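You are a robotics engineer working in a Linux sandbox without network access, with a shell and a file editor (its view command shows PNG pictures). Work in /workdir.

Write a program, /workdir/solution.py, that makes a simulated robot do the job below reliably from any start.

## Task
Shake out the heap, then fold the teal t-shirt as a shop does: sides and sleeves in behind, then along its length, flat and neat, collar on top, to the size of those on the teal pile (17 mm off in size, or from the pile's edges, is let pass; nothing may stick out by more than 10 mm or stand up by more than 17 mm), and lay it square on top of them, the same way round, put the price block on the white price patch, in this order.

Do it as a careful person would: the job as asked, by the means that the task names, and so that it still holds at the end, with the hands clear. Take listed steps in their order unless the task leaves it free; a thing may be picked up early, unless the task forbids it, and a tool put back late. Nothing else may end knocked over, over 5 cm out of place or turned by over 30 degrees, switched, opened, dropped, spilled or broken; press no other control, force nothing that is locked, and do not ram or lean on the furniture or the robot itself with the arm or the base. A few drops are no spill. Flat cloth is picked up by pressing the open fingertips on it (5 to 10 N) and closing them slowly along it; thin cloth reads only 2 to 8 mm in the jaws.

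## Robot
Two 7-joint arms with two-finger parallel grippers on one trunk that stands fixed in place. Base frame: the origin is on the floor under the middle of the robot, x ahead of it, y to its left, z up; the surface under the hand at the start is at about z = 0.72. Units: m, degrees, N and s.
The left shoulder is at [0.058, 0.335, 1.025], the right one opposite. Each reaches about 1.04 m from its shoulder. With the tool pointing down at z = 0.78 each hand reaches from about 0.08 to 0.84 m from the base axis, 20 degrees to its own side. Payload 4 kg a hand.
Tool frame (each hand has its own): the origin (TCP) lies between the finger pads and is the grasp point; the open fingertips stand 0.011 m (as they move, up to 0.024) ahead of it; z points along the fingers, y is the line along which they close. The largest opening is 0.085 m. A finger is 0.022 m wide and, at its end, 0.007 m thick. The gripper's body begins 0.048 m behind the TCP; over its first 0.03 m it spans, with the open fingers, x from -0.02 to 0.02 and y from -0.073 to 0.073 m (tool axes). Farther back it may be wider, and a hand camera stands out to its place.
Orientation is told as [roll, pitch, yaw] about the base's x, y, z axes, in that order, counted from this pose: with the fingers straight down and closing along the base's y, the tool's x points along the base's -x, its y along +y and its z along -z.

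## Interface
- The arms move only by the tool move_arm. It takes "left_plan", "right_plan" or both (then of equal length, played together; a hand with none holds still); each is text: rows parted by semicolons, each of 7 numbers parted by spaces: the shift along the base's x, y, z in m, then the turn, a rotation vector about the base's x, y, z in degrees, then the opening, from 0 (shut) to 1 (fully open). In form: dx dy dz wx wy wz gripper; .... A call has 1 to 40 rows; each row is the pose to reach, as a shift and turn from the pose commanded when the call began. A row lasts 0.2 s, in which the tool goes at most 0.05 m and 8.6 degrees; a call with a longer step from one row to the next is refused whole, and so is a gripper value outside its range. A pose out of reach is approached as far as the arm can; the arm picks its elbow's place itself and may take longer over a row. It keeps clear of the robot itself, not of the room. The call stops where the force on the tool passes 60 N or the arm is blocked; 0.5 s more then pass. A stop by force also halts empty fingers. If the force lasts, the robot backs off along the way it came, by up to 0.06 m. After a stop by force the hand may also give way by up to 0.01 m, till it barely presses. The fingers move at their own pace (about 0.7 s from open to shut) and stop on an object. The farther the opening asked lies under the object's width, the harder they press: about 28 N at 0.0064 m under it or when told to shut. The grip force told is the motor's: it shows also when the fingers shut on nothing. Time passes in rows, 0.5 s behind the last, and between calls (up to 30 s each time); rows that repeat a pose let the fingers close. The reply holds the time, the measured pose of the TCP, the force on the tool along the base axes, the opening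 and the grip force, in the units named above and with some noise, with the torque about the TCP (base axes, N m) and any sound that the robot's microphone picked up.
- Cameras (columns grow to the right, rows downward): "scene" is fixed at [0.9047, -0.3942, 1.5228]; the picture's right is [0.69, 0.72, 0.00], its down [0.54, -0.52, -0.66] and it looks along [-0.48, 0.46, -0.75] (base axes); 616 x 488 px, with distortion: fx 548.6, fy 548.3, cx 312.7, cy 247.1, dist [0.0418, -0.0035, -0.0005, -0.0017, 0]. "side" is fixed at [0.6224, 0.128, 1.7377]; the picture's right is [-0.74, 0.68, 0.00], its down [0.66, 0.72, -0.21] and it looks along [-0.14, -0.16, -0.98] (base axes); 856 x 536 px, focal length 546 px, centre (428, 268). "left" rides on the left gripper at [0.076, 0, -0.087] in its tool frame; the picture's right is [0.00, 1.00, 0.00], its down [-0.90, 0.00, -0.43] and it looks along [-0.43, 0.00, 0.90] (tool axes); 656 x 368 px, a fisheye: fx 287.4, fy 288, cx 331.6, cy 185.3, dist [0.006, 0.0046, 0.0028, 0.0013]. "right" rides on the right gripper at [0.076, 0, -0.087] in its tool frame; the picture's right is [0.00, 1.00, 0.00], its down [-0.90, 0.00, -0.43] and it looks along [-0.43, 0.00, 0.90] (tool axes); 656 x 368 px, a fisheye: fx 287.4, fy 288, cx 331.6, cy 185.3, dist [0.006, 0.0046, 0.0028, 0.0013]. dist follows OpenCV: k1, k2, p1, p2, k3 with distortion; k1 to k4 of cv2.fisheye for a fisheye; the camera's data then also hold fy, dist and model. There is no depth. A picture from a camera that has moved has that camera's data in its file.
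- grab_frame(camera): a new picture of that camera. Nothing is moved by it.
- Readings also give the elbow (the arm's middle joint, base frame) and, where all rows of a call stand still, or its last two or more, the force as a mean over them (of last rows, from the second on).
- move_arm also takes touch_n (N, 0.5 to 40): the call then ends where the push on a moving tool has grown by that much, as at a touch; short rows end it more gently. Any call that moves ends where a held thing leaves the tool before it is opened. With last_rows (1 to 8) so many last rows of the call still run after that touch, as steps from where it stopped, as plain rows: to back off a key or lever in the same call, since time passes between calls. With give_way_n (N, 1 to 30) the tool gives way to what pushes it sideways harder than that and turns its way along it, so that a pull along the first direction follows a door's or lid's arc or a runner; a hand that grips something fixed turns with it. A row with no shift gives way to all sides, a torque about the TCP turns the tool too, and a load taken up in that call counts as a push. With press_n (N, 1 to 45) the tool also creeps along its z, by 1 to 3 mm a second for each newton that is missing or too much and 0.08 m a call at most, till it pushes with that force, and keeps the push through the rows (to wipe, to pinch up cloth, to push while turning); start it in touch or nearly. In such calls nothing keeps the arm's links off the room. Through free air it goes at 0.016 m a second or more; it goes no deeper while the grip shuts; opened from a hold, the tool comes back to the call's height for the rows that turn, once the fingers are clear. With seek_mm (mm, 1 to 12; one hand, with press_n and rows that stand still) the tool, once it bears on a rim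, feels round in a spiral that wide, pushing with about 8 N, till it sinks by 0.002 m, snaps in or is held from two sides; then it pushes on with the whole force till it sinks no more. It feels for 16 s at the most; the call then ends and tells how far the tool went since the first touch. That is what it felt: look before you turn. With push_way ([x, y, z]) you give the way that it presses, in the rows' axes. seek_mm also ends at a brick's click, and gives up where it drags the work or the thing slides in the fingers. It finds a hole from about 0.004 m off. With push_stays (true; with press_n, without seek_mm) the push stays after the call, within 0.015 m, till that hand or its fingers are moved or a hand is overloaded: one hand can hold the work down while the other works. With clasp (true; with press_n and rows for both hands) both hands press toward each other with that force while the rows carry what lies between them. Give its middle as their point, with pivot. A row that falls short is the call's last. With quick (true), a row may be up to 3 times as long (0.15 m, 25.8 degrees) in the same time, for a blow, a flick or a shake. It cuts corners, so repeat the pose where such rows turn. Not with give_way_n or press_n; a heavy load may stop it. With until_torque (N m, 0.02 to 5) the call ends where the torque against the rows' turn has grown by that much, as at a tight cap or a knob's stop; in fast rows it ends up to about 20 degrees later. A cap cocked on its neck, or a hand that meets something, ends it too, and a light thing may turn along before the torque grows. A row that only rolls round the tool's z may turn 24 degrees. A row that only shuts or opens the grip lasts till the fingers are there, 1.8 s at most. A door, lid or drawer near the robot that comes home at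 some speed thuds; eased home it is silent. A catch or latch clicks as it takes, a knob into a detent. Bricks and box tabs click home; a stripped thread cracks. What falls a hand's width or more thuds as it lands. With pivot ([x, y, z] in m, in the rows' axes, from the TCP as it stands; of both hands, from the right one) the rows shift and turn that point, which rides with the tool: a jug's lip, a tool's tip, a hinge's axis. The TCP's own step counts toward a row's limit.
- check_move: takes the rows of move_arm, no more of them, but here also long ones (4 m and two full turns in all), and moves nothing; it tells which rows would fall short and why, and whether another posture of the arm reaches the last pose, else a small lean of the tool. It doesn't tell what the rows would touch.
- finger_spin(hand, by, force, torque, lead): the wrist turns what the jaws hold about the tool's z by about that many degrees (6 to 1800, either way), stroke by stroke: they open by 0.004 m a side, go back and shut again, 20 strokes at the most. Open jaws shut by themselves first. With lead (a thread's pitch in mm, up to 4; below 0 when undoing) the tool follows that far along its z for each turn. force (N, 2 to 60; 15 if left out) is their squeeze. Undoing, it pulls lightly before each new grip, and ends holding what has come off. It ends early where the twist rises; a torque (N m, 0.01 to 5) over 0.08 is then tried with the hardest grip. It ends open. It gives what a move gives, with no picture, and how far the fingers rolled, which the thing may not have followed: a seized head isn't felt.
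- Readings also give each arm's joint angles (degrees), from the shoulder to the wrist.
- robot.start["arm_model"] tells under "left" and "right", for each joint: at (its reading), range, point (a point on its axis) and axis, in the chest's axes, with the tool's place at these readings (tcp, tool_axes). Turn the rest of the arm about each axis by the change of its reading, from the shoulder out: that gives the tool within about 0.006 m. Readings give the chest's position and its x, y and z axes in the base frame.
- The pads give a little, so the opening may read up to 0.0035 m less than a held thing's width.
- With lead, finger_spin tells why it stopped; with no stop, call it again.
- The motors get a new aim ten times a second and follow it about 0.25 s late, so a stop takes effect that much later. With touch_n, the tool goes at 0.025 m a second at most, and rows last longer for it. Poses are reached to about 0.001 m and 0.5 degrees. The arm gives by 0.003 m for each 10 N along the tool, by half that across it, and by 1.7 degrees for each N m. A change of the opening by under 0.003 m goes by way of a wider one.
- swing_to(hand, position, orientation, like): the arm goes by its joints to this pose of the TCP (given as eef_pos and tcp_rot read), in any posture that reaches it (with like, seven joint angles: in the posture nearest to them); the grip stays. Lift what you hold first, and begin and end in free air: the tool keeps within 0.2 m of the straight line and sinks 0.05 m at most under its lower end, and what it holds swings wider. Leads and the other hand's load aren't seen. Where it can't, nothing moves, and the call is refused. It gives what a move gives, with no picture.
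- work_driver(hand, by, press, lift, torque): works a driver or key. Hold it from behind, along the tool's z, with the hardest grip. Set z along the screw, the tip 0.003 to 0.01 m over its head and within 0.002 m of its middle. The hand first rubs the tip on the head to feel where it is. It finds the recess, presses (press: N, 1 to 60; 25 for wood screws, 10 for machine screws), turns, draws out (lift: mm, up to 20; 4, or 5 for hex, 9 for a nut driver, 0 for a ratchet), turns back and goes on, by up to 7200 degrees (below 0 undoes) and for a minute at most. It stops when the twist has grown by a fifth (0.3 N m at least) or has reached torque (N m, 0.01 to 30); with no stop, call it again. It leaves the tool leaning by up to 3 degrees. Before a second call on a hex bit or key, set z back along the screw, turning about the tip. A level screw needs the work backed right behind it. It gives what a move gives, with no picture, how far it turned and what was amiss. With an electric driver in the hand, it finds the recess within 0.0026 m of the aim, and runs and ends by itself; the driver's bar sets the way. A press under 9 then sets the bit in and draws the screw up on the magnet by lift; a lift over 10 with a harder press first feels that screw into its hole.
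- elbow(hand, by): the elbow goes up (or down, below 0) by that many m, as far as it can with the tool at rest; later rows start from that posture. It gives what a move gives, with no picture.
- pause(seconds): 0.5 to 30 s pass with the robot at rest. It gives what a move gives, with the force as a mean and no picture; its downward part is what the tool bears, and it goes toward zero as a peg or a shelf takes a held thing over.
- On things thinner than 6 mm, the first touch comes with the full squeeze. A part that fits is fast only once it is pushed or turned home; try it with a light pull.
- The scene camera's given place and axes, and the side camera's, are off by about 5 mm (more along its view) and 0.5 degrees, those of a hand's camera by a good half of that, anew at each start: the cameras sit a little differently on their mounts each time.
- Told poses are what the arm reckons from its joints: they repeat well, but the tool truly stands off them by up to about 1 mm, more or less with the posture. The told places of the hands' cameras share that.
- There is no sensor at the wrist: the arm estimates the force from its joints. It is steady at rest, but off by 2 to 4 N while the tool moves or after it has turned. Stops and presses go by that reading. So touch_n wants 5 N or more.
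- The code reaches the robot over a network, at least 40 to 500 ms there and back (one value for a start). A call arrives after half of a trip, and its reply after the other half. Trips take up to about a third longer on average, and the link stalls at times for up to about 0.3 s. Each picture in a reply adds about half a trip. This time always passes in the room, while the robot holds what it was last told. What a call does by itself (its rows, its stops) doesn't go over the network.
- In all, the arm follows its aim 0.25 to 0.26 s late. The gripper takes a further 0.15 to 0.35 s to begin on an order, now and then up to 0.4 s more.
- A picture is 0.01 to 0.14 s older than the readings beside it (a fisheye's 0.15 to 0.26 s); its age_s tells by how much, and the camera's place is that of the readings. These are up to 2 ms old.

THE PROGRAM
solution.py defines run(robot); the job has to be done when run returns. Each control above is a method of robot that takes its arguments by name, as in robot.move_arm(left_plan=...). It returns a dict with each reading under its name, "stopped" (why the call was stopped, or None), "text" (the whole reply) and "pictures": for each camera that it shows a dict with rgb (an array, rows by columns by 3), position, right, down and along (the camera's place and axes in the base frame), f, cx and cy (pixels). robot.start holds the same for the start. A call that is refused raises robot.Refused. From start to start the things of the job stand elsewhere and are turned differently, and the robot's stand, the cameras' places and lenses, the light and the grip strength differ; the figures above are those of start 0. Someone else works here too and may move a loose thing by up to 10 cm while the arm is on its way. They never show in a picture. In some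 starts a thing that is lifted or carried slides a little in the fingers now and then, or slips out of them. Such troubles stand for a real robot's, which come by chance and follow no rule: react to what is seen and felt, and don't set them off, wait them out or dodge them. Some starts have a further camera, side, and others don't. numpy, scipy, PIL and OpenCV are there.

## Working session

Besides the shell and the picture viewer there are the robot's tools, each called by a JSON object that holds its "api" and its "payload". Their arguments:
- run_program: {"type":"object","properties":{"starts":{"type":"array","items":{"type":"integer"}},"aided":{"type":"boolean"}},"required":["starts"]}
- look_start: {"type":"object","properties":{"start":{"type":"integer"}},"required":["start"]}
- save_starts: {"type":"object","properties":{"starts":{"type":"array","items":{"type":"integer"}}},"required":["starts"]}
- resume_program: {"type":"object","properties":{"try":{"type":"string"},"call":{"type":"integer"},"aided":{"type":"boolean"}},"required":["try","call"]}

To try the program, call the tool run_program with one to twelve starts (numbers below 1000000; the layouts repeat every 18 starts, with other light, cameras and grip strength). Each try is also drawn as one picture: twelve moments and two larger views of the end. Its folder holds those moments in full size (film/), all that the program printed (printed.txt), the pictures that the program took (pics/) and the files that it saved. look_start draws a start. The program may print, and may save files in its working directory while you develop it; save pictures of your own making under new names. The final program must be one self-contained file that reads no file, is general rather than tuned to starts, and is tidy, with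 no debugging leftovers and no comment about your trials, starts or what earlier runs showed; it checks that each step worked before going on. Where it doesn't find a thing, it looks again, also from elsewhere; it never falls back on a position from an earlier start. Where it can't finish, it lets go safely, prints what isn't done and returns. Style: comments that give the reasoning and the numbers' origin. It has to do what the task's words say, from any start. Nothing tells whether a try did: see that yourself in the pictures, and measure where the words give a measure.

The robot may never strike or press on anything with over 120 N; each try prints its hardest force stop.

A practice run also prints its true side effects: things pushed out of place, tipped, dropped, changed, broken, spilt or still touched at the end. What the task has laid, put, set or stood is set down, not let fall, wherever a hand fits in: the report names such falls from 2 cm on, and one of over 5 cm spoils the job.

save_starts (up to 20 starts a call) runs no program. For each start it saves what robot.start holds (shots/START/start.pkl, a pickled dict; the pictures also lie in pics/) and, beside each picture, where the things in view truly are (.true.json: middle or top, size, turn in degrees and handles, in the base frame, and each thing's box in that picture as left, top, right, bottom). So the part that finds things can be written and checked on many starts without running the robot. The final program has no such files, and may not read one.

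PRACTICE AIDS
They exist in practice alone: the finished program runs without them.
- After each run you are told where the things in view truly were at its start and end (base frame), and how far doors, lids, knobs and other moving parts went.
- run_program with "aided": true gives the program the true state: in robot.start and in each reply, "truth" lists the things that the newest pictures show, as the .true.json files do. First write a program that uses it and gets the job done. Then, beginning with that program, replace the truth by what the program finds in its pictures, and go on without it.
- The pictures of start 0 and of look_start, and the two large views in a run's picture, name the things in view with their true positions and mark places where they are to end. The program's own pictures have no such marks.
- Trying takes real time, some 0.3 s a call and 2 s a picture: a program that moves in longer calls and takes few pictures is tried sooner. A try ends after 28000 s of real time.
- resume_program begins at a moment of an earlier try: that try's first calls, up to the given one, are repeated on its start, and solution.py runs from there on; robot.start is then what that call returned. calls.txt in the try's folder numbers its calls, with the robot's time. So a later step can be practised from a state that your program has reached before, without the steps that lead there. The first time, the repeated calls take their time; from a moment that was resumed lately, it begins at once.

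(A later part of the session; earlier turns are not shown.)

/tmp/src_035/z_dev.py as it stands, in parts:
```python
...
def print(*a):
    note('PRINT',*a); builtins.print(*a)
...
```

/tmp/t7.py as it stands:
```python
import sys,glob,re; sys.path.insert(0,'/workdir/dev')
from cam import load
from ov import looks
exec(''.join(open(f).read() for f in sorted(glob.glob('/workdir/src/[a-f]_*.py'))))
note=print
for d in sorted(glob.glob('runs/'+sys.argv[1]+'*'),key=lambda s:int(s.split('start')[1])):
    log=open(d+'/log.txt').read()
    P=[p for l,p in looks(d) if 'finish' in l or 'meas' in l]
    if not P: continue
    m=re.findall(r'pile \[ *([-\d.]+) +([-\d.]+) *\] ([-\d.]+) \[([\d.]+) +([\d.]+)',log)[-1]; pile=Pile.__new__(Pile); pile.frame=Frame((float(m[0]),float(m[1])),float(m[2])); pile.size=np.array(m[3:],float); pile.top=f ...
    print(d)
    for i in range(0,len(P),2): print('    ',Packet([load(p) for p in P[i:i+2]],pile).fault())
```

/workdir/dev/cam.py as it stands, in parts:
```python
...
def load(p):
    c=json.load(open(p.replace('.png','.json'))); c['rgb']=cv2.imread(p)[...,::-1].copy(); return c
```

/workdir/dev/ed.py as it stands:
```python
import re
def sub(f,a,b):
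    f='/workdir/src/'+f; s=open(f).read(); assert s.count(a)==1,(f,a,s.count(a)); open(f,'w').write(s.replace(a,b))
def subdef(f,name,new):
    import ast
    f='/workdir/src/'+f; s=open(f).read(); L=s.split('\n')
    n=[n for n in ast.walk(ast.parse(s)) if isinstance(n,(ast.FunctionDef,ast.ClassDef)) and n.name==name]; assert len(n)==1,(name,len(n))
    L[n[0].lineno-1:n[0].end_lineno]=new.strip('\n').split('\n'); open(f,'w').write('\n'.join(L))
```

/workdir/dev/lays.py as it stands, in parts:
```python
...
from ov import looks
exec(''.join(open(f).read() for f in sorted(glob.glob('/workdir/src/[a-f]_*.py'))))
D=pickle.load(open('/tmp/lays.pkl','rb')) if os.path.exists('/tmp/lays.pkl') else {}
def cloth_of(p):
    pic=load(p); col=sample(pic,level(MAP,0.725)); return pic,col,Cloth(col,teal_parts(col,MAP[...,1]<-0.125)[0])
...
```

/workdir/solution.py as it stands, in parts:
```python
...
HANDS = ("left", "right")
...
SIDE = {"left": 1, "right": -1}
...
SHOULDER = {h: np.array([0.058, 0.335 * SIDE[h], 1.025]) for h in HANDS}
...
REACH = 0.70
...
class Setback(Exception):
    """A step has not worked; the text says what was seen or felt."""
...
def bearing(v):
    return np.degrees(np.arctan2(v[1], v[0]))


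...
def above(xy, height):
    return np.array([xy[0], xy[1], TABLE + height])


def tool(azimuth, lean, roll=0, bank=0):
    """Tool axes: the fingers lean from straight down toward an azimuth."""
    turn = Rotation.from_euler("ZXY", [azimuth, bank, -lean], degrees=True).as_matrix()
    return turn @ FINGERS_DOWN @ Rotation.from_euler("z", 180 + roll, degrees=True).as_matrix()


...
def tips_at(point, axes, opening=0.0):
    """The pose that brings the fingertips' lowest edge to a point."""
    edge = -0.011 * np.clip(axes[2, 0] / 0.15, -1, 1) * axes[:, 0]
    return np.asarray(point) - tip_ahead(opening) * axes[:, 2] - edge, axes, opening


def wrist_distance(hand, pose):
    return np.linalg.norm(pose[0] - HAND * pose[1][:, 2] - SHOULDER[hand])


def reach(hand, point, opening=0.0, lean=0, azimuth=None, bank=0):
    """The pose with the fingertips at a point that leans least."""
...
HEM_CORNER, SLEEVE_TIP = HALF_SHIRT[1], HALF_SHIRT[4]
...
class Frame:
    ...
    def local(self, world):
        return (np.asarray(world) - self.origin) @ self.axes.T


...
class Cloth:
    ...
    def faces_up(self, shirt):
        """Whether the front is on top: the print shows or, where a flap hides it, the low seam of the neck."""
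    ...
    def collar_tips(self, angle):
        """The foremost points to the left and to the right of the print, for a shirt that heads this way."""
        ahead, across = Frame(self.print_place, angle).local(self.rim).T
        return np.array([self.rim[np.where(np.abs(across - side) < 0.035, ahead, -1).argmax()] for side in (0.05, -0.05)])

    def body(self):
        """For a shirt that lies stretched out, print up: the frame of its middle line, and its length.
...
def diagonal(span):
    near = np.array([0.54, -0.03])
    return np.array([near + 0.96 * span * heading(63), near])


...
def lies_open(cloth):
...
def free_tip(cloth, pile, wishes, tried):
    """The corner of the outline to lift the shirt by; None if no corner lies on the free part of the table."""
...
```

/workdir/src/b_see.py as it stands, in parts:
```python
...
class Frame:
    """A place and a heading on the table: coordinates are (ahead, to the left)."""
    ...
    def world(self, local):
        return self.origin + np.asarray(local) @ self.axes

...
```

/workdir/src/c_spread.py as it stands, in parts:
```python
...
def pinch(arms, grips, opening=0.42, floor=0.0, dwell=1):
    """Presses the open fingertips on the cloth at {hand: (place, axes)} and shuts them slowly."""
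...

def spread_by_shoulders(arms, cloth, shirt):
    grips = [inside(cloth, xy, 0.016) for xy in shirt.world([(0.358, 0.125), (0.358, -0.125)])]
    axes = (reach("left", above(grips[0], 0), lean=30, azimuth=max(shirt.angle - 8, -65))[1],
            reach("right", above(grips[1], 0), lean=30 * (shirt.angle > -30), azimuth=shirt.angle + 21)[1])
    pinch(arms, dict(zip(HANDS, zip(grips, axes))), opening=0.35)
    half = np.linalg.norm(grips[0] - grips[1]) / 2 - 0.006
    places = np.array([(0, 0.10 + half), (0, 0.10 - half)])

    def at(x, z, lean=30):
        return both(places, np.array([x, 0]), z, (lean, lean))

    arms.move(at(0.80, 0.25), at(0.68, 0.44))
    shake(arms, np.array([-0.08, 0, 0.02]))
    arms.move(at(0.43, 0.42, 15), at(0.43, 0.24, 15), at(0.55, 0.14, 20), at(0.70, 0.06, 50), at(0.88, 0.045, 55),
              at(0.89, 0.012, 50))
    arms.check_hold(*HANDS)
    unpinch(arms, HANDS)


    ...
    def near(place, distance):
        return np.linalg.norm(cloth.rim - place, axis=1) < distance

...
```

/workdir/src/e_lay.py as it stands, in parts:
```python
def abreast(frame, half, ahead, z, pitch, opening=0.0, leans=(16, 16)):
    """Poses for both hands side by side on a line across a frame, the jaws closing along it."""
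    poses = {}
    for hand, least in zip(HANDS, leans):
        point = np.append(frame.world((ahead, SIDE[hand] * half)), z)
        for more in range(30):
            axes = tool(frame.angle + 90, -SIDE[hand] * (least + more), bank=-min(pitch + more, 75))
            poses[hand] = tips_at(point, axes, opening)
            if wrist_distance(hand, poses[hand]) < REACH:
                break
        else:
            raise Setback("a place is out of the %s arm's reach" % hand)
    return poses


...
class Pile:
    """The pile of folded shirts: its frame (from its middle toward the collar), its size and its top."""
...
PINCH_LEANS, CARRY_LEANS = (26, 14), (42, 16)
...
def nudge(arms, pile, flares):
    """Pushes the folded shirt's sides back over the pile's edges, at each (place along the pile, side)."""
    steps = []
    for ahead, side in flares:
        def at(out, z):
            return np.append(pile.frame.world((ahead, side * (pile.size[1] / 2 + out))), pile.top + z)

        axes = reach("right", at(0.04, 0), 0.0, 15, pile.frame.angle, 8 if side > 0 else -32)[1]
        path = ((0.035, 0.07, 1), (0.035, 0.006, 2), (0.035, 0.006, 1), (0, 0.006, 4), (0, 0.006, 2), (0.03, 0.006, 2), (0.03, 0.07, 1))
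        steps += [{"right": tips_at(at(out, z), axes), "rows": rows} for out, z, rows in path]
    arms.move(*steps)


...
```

```bash
cd /workdir/dev && python3 - <<'EOF'
from ed import *
sub('c_spread.py','''    axes = (reach("left", above(grips[0], 0), lean=30, azimuth=max(shirt.angle - 8, -65))[1],
            reach("right", above(grips[1], 0), lean=30 * (shirt.angle > -30), azimuth=shirt.angle + 21)[1])
    pinch(arms, dict(zip(HANDS, zip(grips, axes))), opening=0.35)
''','''    pinch(arms, {h: (xy, turned(h, above(xy, 0), shirt.angle + turn)) for h, xy, turn in zip(HANDS, grips, (-8, 21))}, 0.35)
''')
sub('c_spread.py','''def spread_by_shoulders(''','''def turned(hand, point, azimuth):
    """Tool axes at a point that head as near to an azimuth as the arm's reach allows with a lean of 42 degrees."""
    ways = np.linspace(azimuth, bearing(point - SHOULDER[hand]), 15)
    way = next((w for w in ways if wrist_distance(hand, tips_at(point, tool(w, 42))) < REACH), ways[-1])
    return reach(hand, point, lean=30 if abs(way - ways[-1]) < 45 else 0, azimuth=way)[1]


def spread_by_shoulders(''')
EOF
cd .. && cat src/[a-z]_*.py > solution.py && python3 dev/mock.py 3 /tmp/p3.py 2>&1 | grep -v "^  " | tail -n +7; PILE=0.781,-0.258,-5 python3 dev/mock.py 3 /workdir/dev/patch.py 2>&1 | grep -v "^  "; for p in 0.781,-0.255,1.6 0.767,-0.232,-5.2 0.779,-0.242,-2.4; do PILE=$p python3 dev/mock.py 3 /workdir/dev/patch.py 2>&1 | grep "nudge\|pat\|Setb"; done
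```

```text
-- shoulders -58
-- shoulders -66
-- shoulders -77
-- shoulders -84
-- shoulders -89
-- shoulders 3
-- shoulders 15
-- shoulders 23
-- shoulders 38
mock ok, t 430.0999999999998 calls 227 3:1.0/1.0 12:1.0/0.3 15:1.0/1.0 18:0.4/1.0 19:0.0/1.0 21:0.0/0.8 31:0.0/0.0 35:0.5/0.5 36:1.0/1.0 39:0.4/1.0 40:0.0/1.0 42:0.0/0.8 52:0.0/0.0 56:0.5/0.5 57:1.0/1.0 60:0.0/0.0 64:0.6/0.6 65:1.0/1.0 68:0.4/0.4 69:0.0/0.0 72:1.0/1.0 76:0.4/0.4 77:0.0/0.0 80:1.0/1.0 93:0.7/0.7 94:0.0/0.0 98:1.0/0.3 100:1.0/1.0 106:1.0/0.0 110:1.0/0.1 112:1.0/1.0 118:1.0/0.1 119:1.0/1.0 128:0.0/0.0 132:0.6/0.6 133:1.0/1.0 136:0.0/0.0 140:0.6/0.6 141:1.0/1.0 144:0.0/0.0 148:0.6/0.6 149:1.0/1.0 152:0.0/0.0 156:0.6/0.6 157:1.0/1.0 160:0.0/0.0 164:0.6/0.6 165:1.0/1.0 168:0.0/0.0 172:0.6/0.6 173:1.0/1.0 176:0.0/0.0 180:0.6/0.6 181:1.0/1.0 184:0.0/0.0 188:0.6/0.6 189:1.0/1.0 192:0.0/0.0 196:0.6/0.6 197:1.0/1.0 205:0.0/1.0 208:1.0/1.0 217:1.0/0.0 220:1.0/1.0
call 94 ['pinch_across:893', 'pinch:537'] rows 16 {'arms': 0.036} {'left': [-5, 64, -15, 61, -15, 55, -85], 'right': [22, 72, -15, 40, -3, 55, 70]}
call 95 ['stack_shirt:1112', 'fold_onto_pile:903'] rows 16 {'arms': 0.022} {'left': [-14, 49, -32, 67, -11, 15, -67], 'right': [33, 58, 10, 39, 2, 27, 68]}
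Setback: a place is out of the left arm's reach
call 96 ['persist:1100', 'let_go:1086'] rows 17 {'arms': 0.025, 'wall': 0.02} {'left': [-1, 19, -13, 93, 9, 29, -7], 'right': [25, 21, 10, 89, -9, 30, 8]}
Traceback (most recent call last):
StopIteration
call 108 ['finish:995', 'nudge:937'] rows 40 {'post': 0.013} {'right': [20, 75, 32, 36, 5, 57, -10]}
call 109 ['finish:995', 'nudge:937'] rows 6 {'post': 0.02} {'right': [18, 69, 31, 36, 5, 60, -5]}
call 108 ['finish:995', 'nudge:937'] rows 40 {'post': 0.024} {'right': [21, 75, 33, 37, 5, 58, -14]}
call 109 ['finish:995', 'nudge:937'] rows 7 {'post': 0.029} {'right': [20, 69, 32, 37, 5, 61, -9]}
```

```bash
cd /workdir && cat > /tmp/t8.py <<'EOF'
import sys,glob,re,json
exec(''.join(open(f).read() for f in sorted(glob.glob('/workdir/src/[a-f]_*.py'))))
for n in sorted((int(d.split('/')[1]) for d in glob.glob('shots/*')),key=lambda n:(n%18,n)):
    T=[o for f in glob.glob(f'shots/{n}/pics/*.true.json') for o in json.load(open(f))['things']]
    p=max((o for o in T if o['name'].startswith('folded teal')),key=lambda o:o['centre'][2]); fr=Frame(p['centre'][:2],p['yaw']+90); near=Frame(fr.world((0.003-0.113,0)),fr.angle); out=[]
    for x,z,pitch in ((0.225,0.26,68),(0.225,0.245,68),(0.22,0.195,64),(0.13,0.1,48),(0.04,0.035,45),(0.014,0.008,45)):
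        try: P=abreast(near,0.043,x,0.768+z,pitch,0,CARRY_LEANS); out.append((round(wrist_distance('left',P['left']),3),round(np.degrees(np.arccos(-P['left'][1][2,2])))))
        except Setback: out.append(None)
    print(n%18,n,p['centre'][:2],p['yaw']+90,str(out).replace('np.float64',''))
EOF
python3 /tmp/t8.py
```

```text
0 0 [0.751, -0.254] 1.0 [((0.665), 74), ((0.663), 74), ((0.661), 71), ((0.617), 60), ((0.553), 58), ((0.536), 58)]Traceback (most recent call last):
  File "/tmp/t8.py", line 5, in <module>
    p=max((o for o in T if o['name'].startswith('folded teal')),key=lambda o:o['centre'][2]); fr=Frame(p['centre'][:2],p['yaw']+90); near=Frame(fr.world((0.003-0.113,0)),fr.angle); out=[]
ValueError: max() iterable argument is empty
```

```bash
cd /workdir && sed -i "s/    p=max((o for/    if not any(o['name'].startswith('folded teal') for o in T): continue\n    p=max((o for/" /tmp/t8.py && python3 /tmp/t8.py; PILE=0.781,-0.258,-5 python3 - <<'EOF'
import glob
exec(''.join(open(f).read() for f in sorted(glob.glob('/workdir/src/[a-f]_*.py'))))
fr=Frame((0.781,-0.258),-5); near=Frame(fr.world((0.003-0.113,0)),fr.angle)
for x,z,pitch in ((0.225,0.26,68),(0.225,0.245,68),(0.22,0.195,64),(0.13,0.1,48)):
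    point=np.append(near.world((x,0.045)),0.768+z)
    print([round(wrist_distance('left',tips_at(point,tool(near.angle+90,-(42+m),bank=-min(pitch+m,75)))),3) for m in (0,5,10,15,20,29)])
EOF
```

```text
0 0 [0.751, -0.254] 1.0 [((0.665), 74), ((0.663), 74), ((0.661), 71), ((0.617), 60), ((0.553), 58), ((0.536), 58)]
1 1 [0.753, -0.229] -5.0 [((0.673), 74), ((0.671), 74), ((0.67), 71), ((0.621), 60), ((0.549), 58), ((0.529), 58)]
1 19 [0.753, -0.229] -5.0 [((0.673), 74), ((0.671), 74), ((0.67), 71), ((0.621), 60), ((0.549), 58), ((0.529), 58)]
2 20 [0.765, -0.224] 6.0 [((0.649), 74), ((0.647), 74), ((0.645), 71), ((0.603), 60), ((0.543), 58), ((0.528), 58)]
4 22 [0.767, -0.227] 7.0 [((0.65), 74), ((0.648), 74), ((0.646), 71), ((0.605), 60), ((0.547), 58), ((0.531), 58)]
5 5 [0.751, -0.249] 2.0 [((0.66), 74), ((0.657), 74), ((0.656), 71), ((0.612), 60), ((0.549), 58), ((0.532), 58)]
5 23 [0.751, -0.249] 2.0 [((0.66), 74), ((0.657), 74), ((0.656), 71), ((0.612), 60), ((0.549), 58), ((0.532), 58)]
7 7 [0.752, -0.244] -4.0 [((0.676), 74), ((0.674), 74), ((0.672), 71), ((0.625), 60), ((0.555), 58), ((0.535), 58)]
8 8 [0.78, -0.243] -2.0 [((0.693), 74), ((0.691), 74), ((0.69), 71), ((0.643), 60), ((0.574), 58), ((0.555), 58)]
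10 10 [0.78, -0.231] 6.0 [((0.665), 74), ((0.663), 74), ((0.662), 71), ((0.62), 60), ((0.56), 58), ((0.544), 58)]
11 101 [0.773, -0.239] 3.0 [((0.671), 74), ((0.669), 74), ((0.667), 71), ((0.624), 60), ((0.56), 58), ((0.543), 58)]
11 1001 [0.773, -0.239] 3.0 [((0.671), 74), ((0.669), 74), ((0.667), 71), ((0.624), 60), ((0.56), 58), ((0.543), 58)]
12 123456 [0.753, -0.238] 2.0 [((0.656), 74), ((0.654), 74), ((0.652), 71), ((0.608), 60), ((0.544), 58), ((0.527), 58)]
13 13 [0.764, -0.25] 3.0 [((0.669), 74), ((0.667), 74), ((0.665), 71), ((0.622), 60), ((0.56), 58), ((0.543), 58)]
13 103 [0.764, -0.25] 3.0 [((0.669), 74), ((0.667), 74), ((0.665), 71), ((0.622), 60), ((0.56), 58), ((0.543), 58)]
14 14 [0.781, -0.258] 2.0 [((0.69), 74), ((0.688), 74), ((0.686), 71), ((0.642), 60), ((0.579), 58), ((0.561), 58)]
15 500001 [0.772, -0.243] -1.0 [((0.683), 74), ((0.681), 74), ((0.68), 71), ((0.634), 60), ((0.566), 58), ((0.547), 58)]
16 5002 [0.771, -0.231] -2.0 [((0.68), 74), ((0.678), 74), ((0.677), 71), ((0.63), 60), ((0.56), 58), ((0.541), 58)]
17 17 [0.753, -0.245] 0.0 [((0.665), 74), ((0.663), 74), ((0.661), 71), ((0.616), 60), ((0.55), 58), ((0.532), 58)]
17 5003 [0.753, -0.245] 0.0 [((0.665), 74), ((0.663), 74), ((0.661), 71), ((0.616), 60), ((0.55), 58), ((0.532), 58)]
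17 77777 [0.753, -0.244] 1.0 [((0.662), 74), ((0.659), 74), ((0.658), 71), ((0.613), 60), ((0.549), 58), ((0.531), 58)]
[np.float64(0.71), np.float64(0.71), np.float64(0.719), np.float64(0.735), np.float64(0.753), np.float64(0.791)]
[np.float64(0.708), np.float64(0.708), np.float64(0.718), np.float64(0.734), np.float64(0.752), np.float64(0.791)]
[np.float64(0.707), np.float64(0.707), np.float64(0.713), np.float64(0.728), np.float64(0.747), np.float64(0.786)]
[np.float64(0.659), np.float64(0.652), np.float64(0.653), np.float64(0.66), np.float64(0.673), np.float64(0.709)]
```

```bash
cd /workdir/dev && python3 - <<'EOF'
from ed import *
subdef('e_lay.py','abreast','''
def abreast(frame, half, ahead, z, pitch, opening=0.0, leans=(16, 16)):
    """Poses for both hands side by side on a line across a frame, the jaws closing along it."""
    poses = {}
    for hand, least in zip(HANDS, leans):
        point = np.append(frame.world((ahead, SIDE[hand] * half)), z)
        choices = [tips_at(point, tool(frame.angle + 90, -SIDE[hand] * (least + more), bank=-min(pitch + more, 75)), opening)
                   for more in range(30)]
        poses[hand] = min(choices, key=lambda pose: max(wrist_distance(hand, pose), REACH))
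        if wrist_distance(hand, poses[hand]) > REACH + 0.02:
            raise Setback("a place is out of the %s arm's reach" % hand)
    return poses
''')
sub('e_lay.py','8 if side > 0 else -32','8 if side > 0 else -36')
sub('e_lay.py','(0.035, 0.07, 1), (0.035, 0.006, 2), (0.035, 0.006, 1)','(0.033, 0.07, 1), (0.033, 0.006, 2), (0.033, 0.006, 1)')
EOF
cd .. && cat src/[a-z]_*.py > solution.py; for p in 0.781,-0.258,-5 0.781,-0.258,2 0.751,-0.254,1; do PILE=$p python3 dev/mock.py 3 /workdir/dev/patch.py 2>&1 | cut -c1-200; done; python3 /tmp/t7.py 035 | grep -v "^  "; cat > /tmp/t9.py <<'EOF'
import sys; sys.path.insert(0,'/workdir/dev')
from lays import *
import subprocess,time
note=print
for p in subprocess.check_output('python3 dev/stg.py 035 -1',shell=True,text=True).split():
    pic,col,c=cloth_of(p); print(p[9:],lies_open(c),c.body()[0].local(c.collar_tips(c.body()[0].angle)).round(3).tolist(),c.body()[0].local(c.print_place).round(3))
pile=Pile.__new__(Pile); pile.frame=Frame((0.76,-0.24),0); pile.size=np.array([0.226,0.184])
note=lambda *a:print(*a,end=' ')
for p,v in D.items():
    if '035' not in p: continue
    pic,col,c=cloth_of(p); sh=Frame(v['o'],v['a']); known=v['fit']>0.74 and c.area>0.06; front=known and c.faces_up(sh); up=v['own'][3,1]>v['own'][2,1]
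    print(p[9:-9],round(v['a']),known,front,'WRONG' if known and front!=up else '',end=' ')
    if not(front and -90<sh.angle<40): free_tip(c,pile,sh.world(np.array([SLEEVE_TIP, HEM_CORNER]) * (1, 1 if front else -1)) if known else [],diagonal(0.475))
    print()
EOF
python3 /tmp/t9.py
```

```text
call 94 ['pinch_across:891', 'pinch:537'] rows 16 {'arms': 0.036} {'left': [-5, 64, -15, 61, -15, 55, -85], 'right': [22, 72, -15, 40, -3, 55, 70]}
call 95 ['stack_shirt:1110', 'fold_onto_pile:901'] rows 16 {'arms': 0.022} {'left': [-14, 49, -32, 67, -11, 15, -67], 'right': [33, 58, 10, 39, 2, 27, 68]}
call 96 ['stack_shirt:1110', 'fold_onto_pile:908'] rows 12 {'arms': 0.031, 'post': 0.019} {'left': [15, 75, -51, 33, -6, 12, -47], 'right': [-23, 47, -32, 86, 10, -14, 100]}
call 97 ['stack_shirt:1110', 'fold_onto_pile:910'] rows 13 {'post': 0.019} {'left': [10, 73, -44, 80, -6, -14, -67], 'right': [-22, 51, -24, 118, 6, -29, 98]}
call 108 ['finish:993', 'nudge:935'] rows 40 {'post': 0.012} {'right': [22, 77, 36, 36, 6, 59, -16]}
call 109 ['finish:993', 'nudge:935'] rows 7 {'post': 0.015} {'right': [21, 71, 36, 37, 6, 62, -12]}
call 118 ['finish:994', 'pat:922'] rows 30 {'post': 0.026} {'right': [22, 66, 18, 37, 2, 58, -21]}
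mock ok, t 256.5999999999999 calls 155 3:1.0/1.0 12:1.0/0.3 15:1.0/1.0 18:0.4/1.0 19:0.0/1.0 21:0.0/0.8 31:0.0/0.0 35:0.5/0.5 36:1.0/1.0 39:0.4/1.0 40:0.0/1.0 42:0.0/0.8 52:0.0/0.0 56:0.5/0.5 57:1.0/1
call 94 ['pinch_across:891', 'pinch:537'] rows 16 {'arms': 0.036} {'left': [-5, 64, -15, 61, -15, 55, -85], 'right': [22, 72, -15, 40, -3, 55, 70]}
call 95 ['stack_shirt:1110', 'fold_onto_pile:901'] rows 16 {'arms': 0.022} {'left': [-14, 49, -32, 67, -11, 15, -67], 'right': [33, 58, 10, 39, 2, 27, 68]}
call 96 ['stack_shirt:1110', 'fold_onto_pile:908'] rows 12 {'arms': 0.03, 'post': 0.01} {'left': [19, 67, -32, 44, -8, 1, -67], 'right': [-31, 54, -47, 81, 10, -7, 114]}
call 97 ['stack_shirt:1110', 'fold_onto_pile:910'] rows 13 {'post': 0.01} {'left': [20, 68, -33, 83, -8, -22, -83], 'right': [-35, 56, -37, 114, 7, -20, 113]}
call 108 ['finish:993', 'nudge:935'] rows 40 {'post': 0.016} {'right': [22, 77, 35, 35, 5, 58, -11]}
call 109 ['finish:993', 'nudge:935'] rows 6 {'post': 0.023} {'right': [20, 71, 35, 36, 5, 60, -5]}
call 118 ['finish:994', 'pat:922'] rows 30 {'post': 0.028} {'right': [20, 65, 15, 37, 1, 59, -13]}
mock ok, t 256.7999999999999 calls 155 3:1.0/1.0 12:1.0/0.3 15:1.0/1.0 18:0.4/1.0 19:0.0/1.0 21:0.0/0.8 31:0.0/0.0 35:0.5/0.5 36:1.0/1.0 39:0.4/1.0 40:0.0/1.0 42:0.0/0.8 52:0.0/0.0 56:0.5/0.5 57:1.0/1
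call 94 ['pinch_across:891', 'pinch:537'] rows 16 {'arms': 0.036} {'left': [-5, 64, -15, 61, -15, 55, -85], 'right': [22, 72, -15, 40, -3, 55, 70]}
call 95 ['stack_shirt:1110', 'fold_onto_pile:901'] rows 16 {'arms': 0.022} {'left': [-14, 49, -32, 67, -11, 15, -67], 'right': [33, 58, 10, 39, 2, 27, 68]}
call 96 ['stack_shirt:1110', 'fold_onto_pile:908'] rows 12 {'arms': 0.03, 'post': 0.024} {'left': [17, 64, -35, 53, -7, -4, -66], 'right': [-32, 50, -45, 89, 12, -12, 109]}
call 97 ['stack_shirt:1110', 'fold_onto_pile:910'] rows 13 {'post': 0.025} {'left': [19, 67, -35, 89, -7, -26, -82], 'right': [-33, 53, -34, 120, 8, -26, 109]}
call 108 ['finish:993', 'nudge:935'] rows 40 {'post': 0.022} {'right': [22, 75, 35, 39, 5, 60, -11]}
call 109 ['finish:993', 'nudge:935'] rows 8 {'post': 0.026} {'right': [21, 70, 35, 38, 5, 64, -7]}
mock ok, t 256.99999999999994 calls 155 3:1.0/1.0 12:1.0/0.3 15:1.0/1.0 18:0.4/1.0 19:0.0/1.0 21:0.0/0.8 31:0.0/0.0 35:0.5/0.5 36:1.0/1.0 39:0.4/1.0 40:0.0/1.0 42:0.0/0.8 52:0.0/0.0 56:0.5/0.5 57:1.0/
runs/035_start0
packet [[-3.0, 1.0], [3.0, 4.0]] [ 3. 25. 37. 45. 46.] 1.05 [] [[-0.012, 0.025], [0.015, 0.001]]
packet [[-0.0, 3.0], [1.0, 4.0]] [21. 24. 32. 43. 44.] 1.02 [] [[-0.027, 0.013], [0.006, 0.001], [-0.006, 0.043]]
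runs/035_start2
packet [[6.0, 14.0], [3.0, 7.0]] [22. 24. 33. 37. 38.] 0.99 [(-0.03, 1), (0.02, 1), (0.07, 1), (0.02, -1), (0.07, -1)] []
packet [[9.0, 12.0], [2.0, 9.0]] [20. 22. 28. 34. 35.] 0.98 [(-0.03, 1), (0.02, 1), (0.07, 1), (0.02, -1), (0.07, -1)] []
runs/035_start3
packet [[-10.0, -1.0], [-2.0, 21.0]] [22. 23. 32. 40. 41.] 1.04 [(-0.03, -1), (0.02, -1), (0.07, -1)] [[0.031, 0.031], [-0.003, 0.058], [0.043, 0.064]]
packet [[-7.0, 4.0], [-4.0, 18.0]] [19. 20. 27. 37. 38.] 0.98 [(-0.03, -1), (0.02, -1), (0.07, -1)] [[0.039, 0.022]]
runs/035_start6
packet [[0.0, 15.0], [3.0, 1.0]] [23. 23. 29. 37. 40.] 0.98 [(0.02, 1), (0.07, 1)] [[-0.075, 0.067], [0.042, 0.016], [-0.03, 0.067]]
packet [[0.0, 16.0], [1.0, 0.0]] [21. 22. 26. 34. 36.] 0.97 [(0.02, 1), (0.07, 1)] [[0.049, 0.019], [-0.066, 0.067]]
runs/035_start7
packet [[-3.0, 3.0], [5.0, 4.0]] [22. 23. 32. 40. 40.] 1.04 [] [[0.003, -0.044]]
packet [[0.0, 6.0], [4.0, 4.0]] [22. 22. 27. 33. 34.] 1.02 [] []
runs/035_start8
packet [[-9.0, 0.0], [2.0, 16.0]] [25. 26. 33. 44. 45.] 0.99 [(-0.03, -1), (0.02, -1), (0.07, -1)] [[0.031, 0.037], [0.055, 0.064], [0.01, 0.067]]
packet [[-6.0, 3.0], [1.0, 14.0]] [21. 22. 30. 36. 37.] 0.97 [(-0.03, -1), (0.02, -1), (0.07, -1)] []
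runs/035_start9
packet [[4.0, 10.0], [4.0, -2.0]] [17. 20. 26. 35. 38.] 0.91 [(0.07, 1)] [[0.044, 0.065], [0.044, 0.002], [-0.046, 0.065], [-0.01, 0.065]]
packet [[-0.0, 13.0], [2.0, 0.0]] [17. 18. 23. 29. 29.] 0.93 [(0.02, 1), (0.07, 1)] []
runs/035_start13
packet [[2.0, -3.0], [-4.0, -7.0]] [23. 24. 35. 40. 42.] 1.04 [] []
packet [[4.0, 4.0], [-6.0, -6.0]] [22. 24. 29. 33. 35.] 1.02 [] []
runs/035_start17
packet [[3.0, 19.0], [4.0, -2.0]] [12. 12. 17. 21. 23.] 0.95 [(-0.03, 1), (0.02, 1), (0.07, 1)] []
packet [[4.0, 18.0], [3.0, -1.0]] [13. 14. 17. 20. 21.] 0.96 [(-0.03, 1), (0.02, 1), (0.07, 1)] []Traceback (most recent call last):
  File "/tmp/t9.py", line 6, in <module>
    pic,col,c=cloth_of(p); print(p[9:],lies_open(c),c.body()[0].local(c.collar_tips(c.body()[0].angle)).round(3).tolist(),c.body()[0].local(c.print_place).round(3))
                                       ~~~~~~~~~^^^
  File "<string>", line 694, in lies_open
NameError: name 'note' is not defined. Did you mean: 'None'?
```

```bash
cd /workdir && sed -i 's/^note=print/import lays; lays.note=print/; s/^note=lambda/lays.note=lambda/' /tmp/t9.py && python3 /tmp/t9.py
```

```text
open? [0.518 0.122] -2.9 0.446 [0.308 0.302 0.3  ] [ 0.164 -0.177]
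start0/pics/087_left.png True [[0.415, 0.052], [0.415, -0.052]] [ 0.282 -0.016]
open? [0.52  0.095] -0.4 0.423 [0.304 0.297 0.29 ] [ 0.145 -0.159]
start2/pics/163_left.png False [[0.412, 0.052], [0.418, -0.052]] [ 0.289 -0.003]
open? [0.52  0.117] -1.9 0.443 [0.304 0.303 0.302] [ 0.175 -0.17 ]
start3/pics/088_left.png True [[0.414, 0.046], [0.416, -0.046]] [ 0.276 -0.006]
open? [0.529 0.113] -1.7 0.436 [0.313 0.314 0.313] [ 0.159 -0.173]
start6/pics/276_left.png True [[0.415, 0.051], [0.415, -0.051]] [0.269 0.002]
open? [0.529 0.09 ] -1.3 0.429 [0.298 0.299 0.298] [ 0.158 -0.156]
start7/pics/086_left.png True [[0.414, 0.052], [0.416, -0.052]] [ 0.29  -0.001]
open? [0.518 0.114] -2.0 0.437 [0.299 0.294 0.289] [ 0.16 -0.17]
start8/pics/209_left.png True [[0.416, 0.051], [0.414, -0.051]] [ 0.278 -0.01 ]
open? [0.524 0.101] 0.9 0.443 [0.315 0.315 0.316] [ 0.17  -0.163]
start9/pics/087_left.png True [[0.416, 0.053], [0.414, -0.05]] [ 0.271 -0.008]
open? [0.531 0.106] -1.2 0.428 [0.312 0.311 0.31 ] [ 0.189 -0.19 ]
start9/pics/206_left.png True [[0.413, 0.053], [0.417, -0.053]] [ 0.283 -0.001]
open? [0.52  0.118] -1.9 0.438 [0.305 0.3   0.296] [ 0.156 -0.167]
start13/pics/089_left.png True [[0.417, 0.052], [0.413, -0.052]] [ 0.278 -0.01 ]
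open? [0.526 0.099] 0.6 0.435 [0.315 0.316 0.316] [ 0.173 -0.171]
start17/pics/126_left.png True [[0.417, 0.05], [0.413, -0.05]] [ 0.271 -0.   ]
start0/pics/050 16 True False  corner [ 0.852 -0.068] 0.3 0.37 
start0/pics/077 13 True True  
start1/pics/048 21 True False  corner [ 0.865 -0.049] 0.3 0.37 
start1/pics/075 3 True True  
start1/pics/167 10 True True  
start1/pics/234 37 False False  corner [0.991 0.141] 0.31 0.35 
start1/pics/257 12 True False  corner [ 0.847 -0.082] 0.28 0.37 
start1/pics/280 9 True True  
start1/pics/303 13 True False  corner [ 0.854 -0.063] 0.29 0.37 
start1/pics/325 4 True True  
start13/pics/051 11 True False  corner [ 0.852 -0.088] 0.3 0.37 
start13/pics/079 18 True True  
start14/pics/049 23 True False  corner [ 0.867 -0.048] 0.28 0.37 
start14/pics/076 166 False False  corner [0.779 0.059] 0.32 0.35 
start14/pics/102 -81 True True  
start14/pics/127 -70 False False  corner [0.612 0.106] 0.22 0.35 
start14/pics/150 131 False False  corner [0.872 0.179] 0.27 0.35 
start14/pics/174 135 False False  corner [0.905 0.275] 0.28 0.35 
start14/pics/197 -74 False False  corner [ 0.696 -0.078] 0.26 0.35 
start14/pics/221 10 False False  corner [ 0.786 -0.042] 0.23 0.35 
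start14/pics/244 9 True True  
start14/pics/266 -77 True False  corner [ 0.526 -0.027] 0.26 0.3 
start14/pics/289 -81 True False  corner [0.923 0.097] 0.32 0.35 
start14/pics/311 -85 True False  corner [0.916 0.09 ] 0.33 0.35 
start16/pics/049 19 True False  corner [ 0.845 -0.059] 0.3 0.37 
start16/pics/275 1 False False  corner [0.986 0.173] 0.28 0.35 
start16/pics/326 -3 False False  corner [ 0.808 -0.085] 0.3 0.35 
start17/pics/050 23 True False  corner [ 0.874 -0.037] 0.31 0.37 
start17/pics/090 163 False False  corner [ 0.731 -0.03 ] 0.34 0.35 
start17/pics/116 13 True True  
start2/pics/051 8 True False  corner [ 0.767 -0.065] 0.3 0.37 
start2/pics/078 -80 True True  
start2/pics/104 153 True True  corner [ 0.551 -0.058] 0.21 0.3 
start2/pics/129 -80 True True  
start2/pics/153 -76 True True  
start3/pics/050 17 True False  corner [ 0.875 -0.071] 0.3 0.37 
start3/pics/078 15 True True  
start3/pics/190 42 False False  corner [ 0.743 -0.029] 0.3 0.35 
start3/pics/213 137 False False  corner [0.667 0.249] 0.27 0.35 
start3/pics/235 132 False False  corner [0.662 0.198] 0.25 0.35 
start3/pics/258 29 False False  corner [0.907 0.165] 0.27 0.35 
start3/pics/280 -38 False False  corner [0.881 0.144] 0.27 0.35 
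start6/pics/049 18 True False  corner [ 0.843 -0.06 ] 0.31 0.37 
start6/pics/076 -83 True True  
start6/pics/102 -89 False False  corner [0.886 0.081] 0.3 0.35 
start6/pics/127 -59 False False  corner [0.87  0.054] 0.31 0.35 
start6/pics/151 26 False False  corner [ 0.853 -0.023] 0.3 0.35 
start6/pics/175 -84 True True  
start6/pics/198 11 False False  corner [ 0.802 -0.075] 0.31 0.35 
start6/pics/221 -110 False False  corner [0.999 0.176] 0.31 0.35 
start6/pics/244 -114 False False  corner [0.992 0.151] 0.28 0.35 
start6/pics/267 18 True True  
start7/pics/049 158 True True  corner [ 0.543 -0.047] 0.25 0.3 
start7/pics/076 -77 True True  
start8/pics/049 19 True False  corner [ 0.852 -0.039] 0.31 0.37 
start8/pics/129 13 True True  
start8/pics/153 -170 False False  corner [0.694 0.191] 0.32 0.35 
start8/pics/177 12 True False  corner [ 0.838 -0.077] 0.29 0.37 
start8/pics/200 15 True True  
start9/pics/049 22 True False  corner [ 0.882 -0.052] 0.31 0.37 
start9/pics/077 19 True True  
start9/pics/173 133 False False  corner [ 0.805 -0.021] 0.28 0.35 
start9/pics/197 -66 True True  
```

```bash
cd /workdir && cat src/[a-z]_*.py > solution.py
```

```text
(no output)
```

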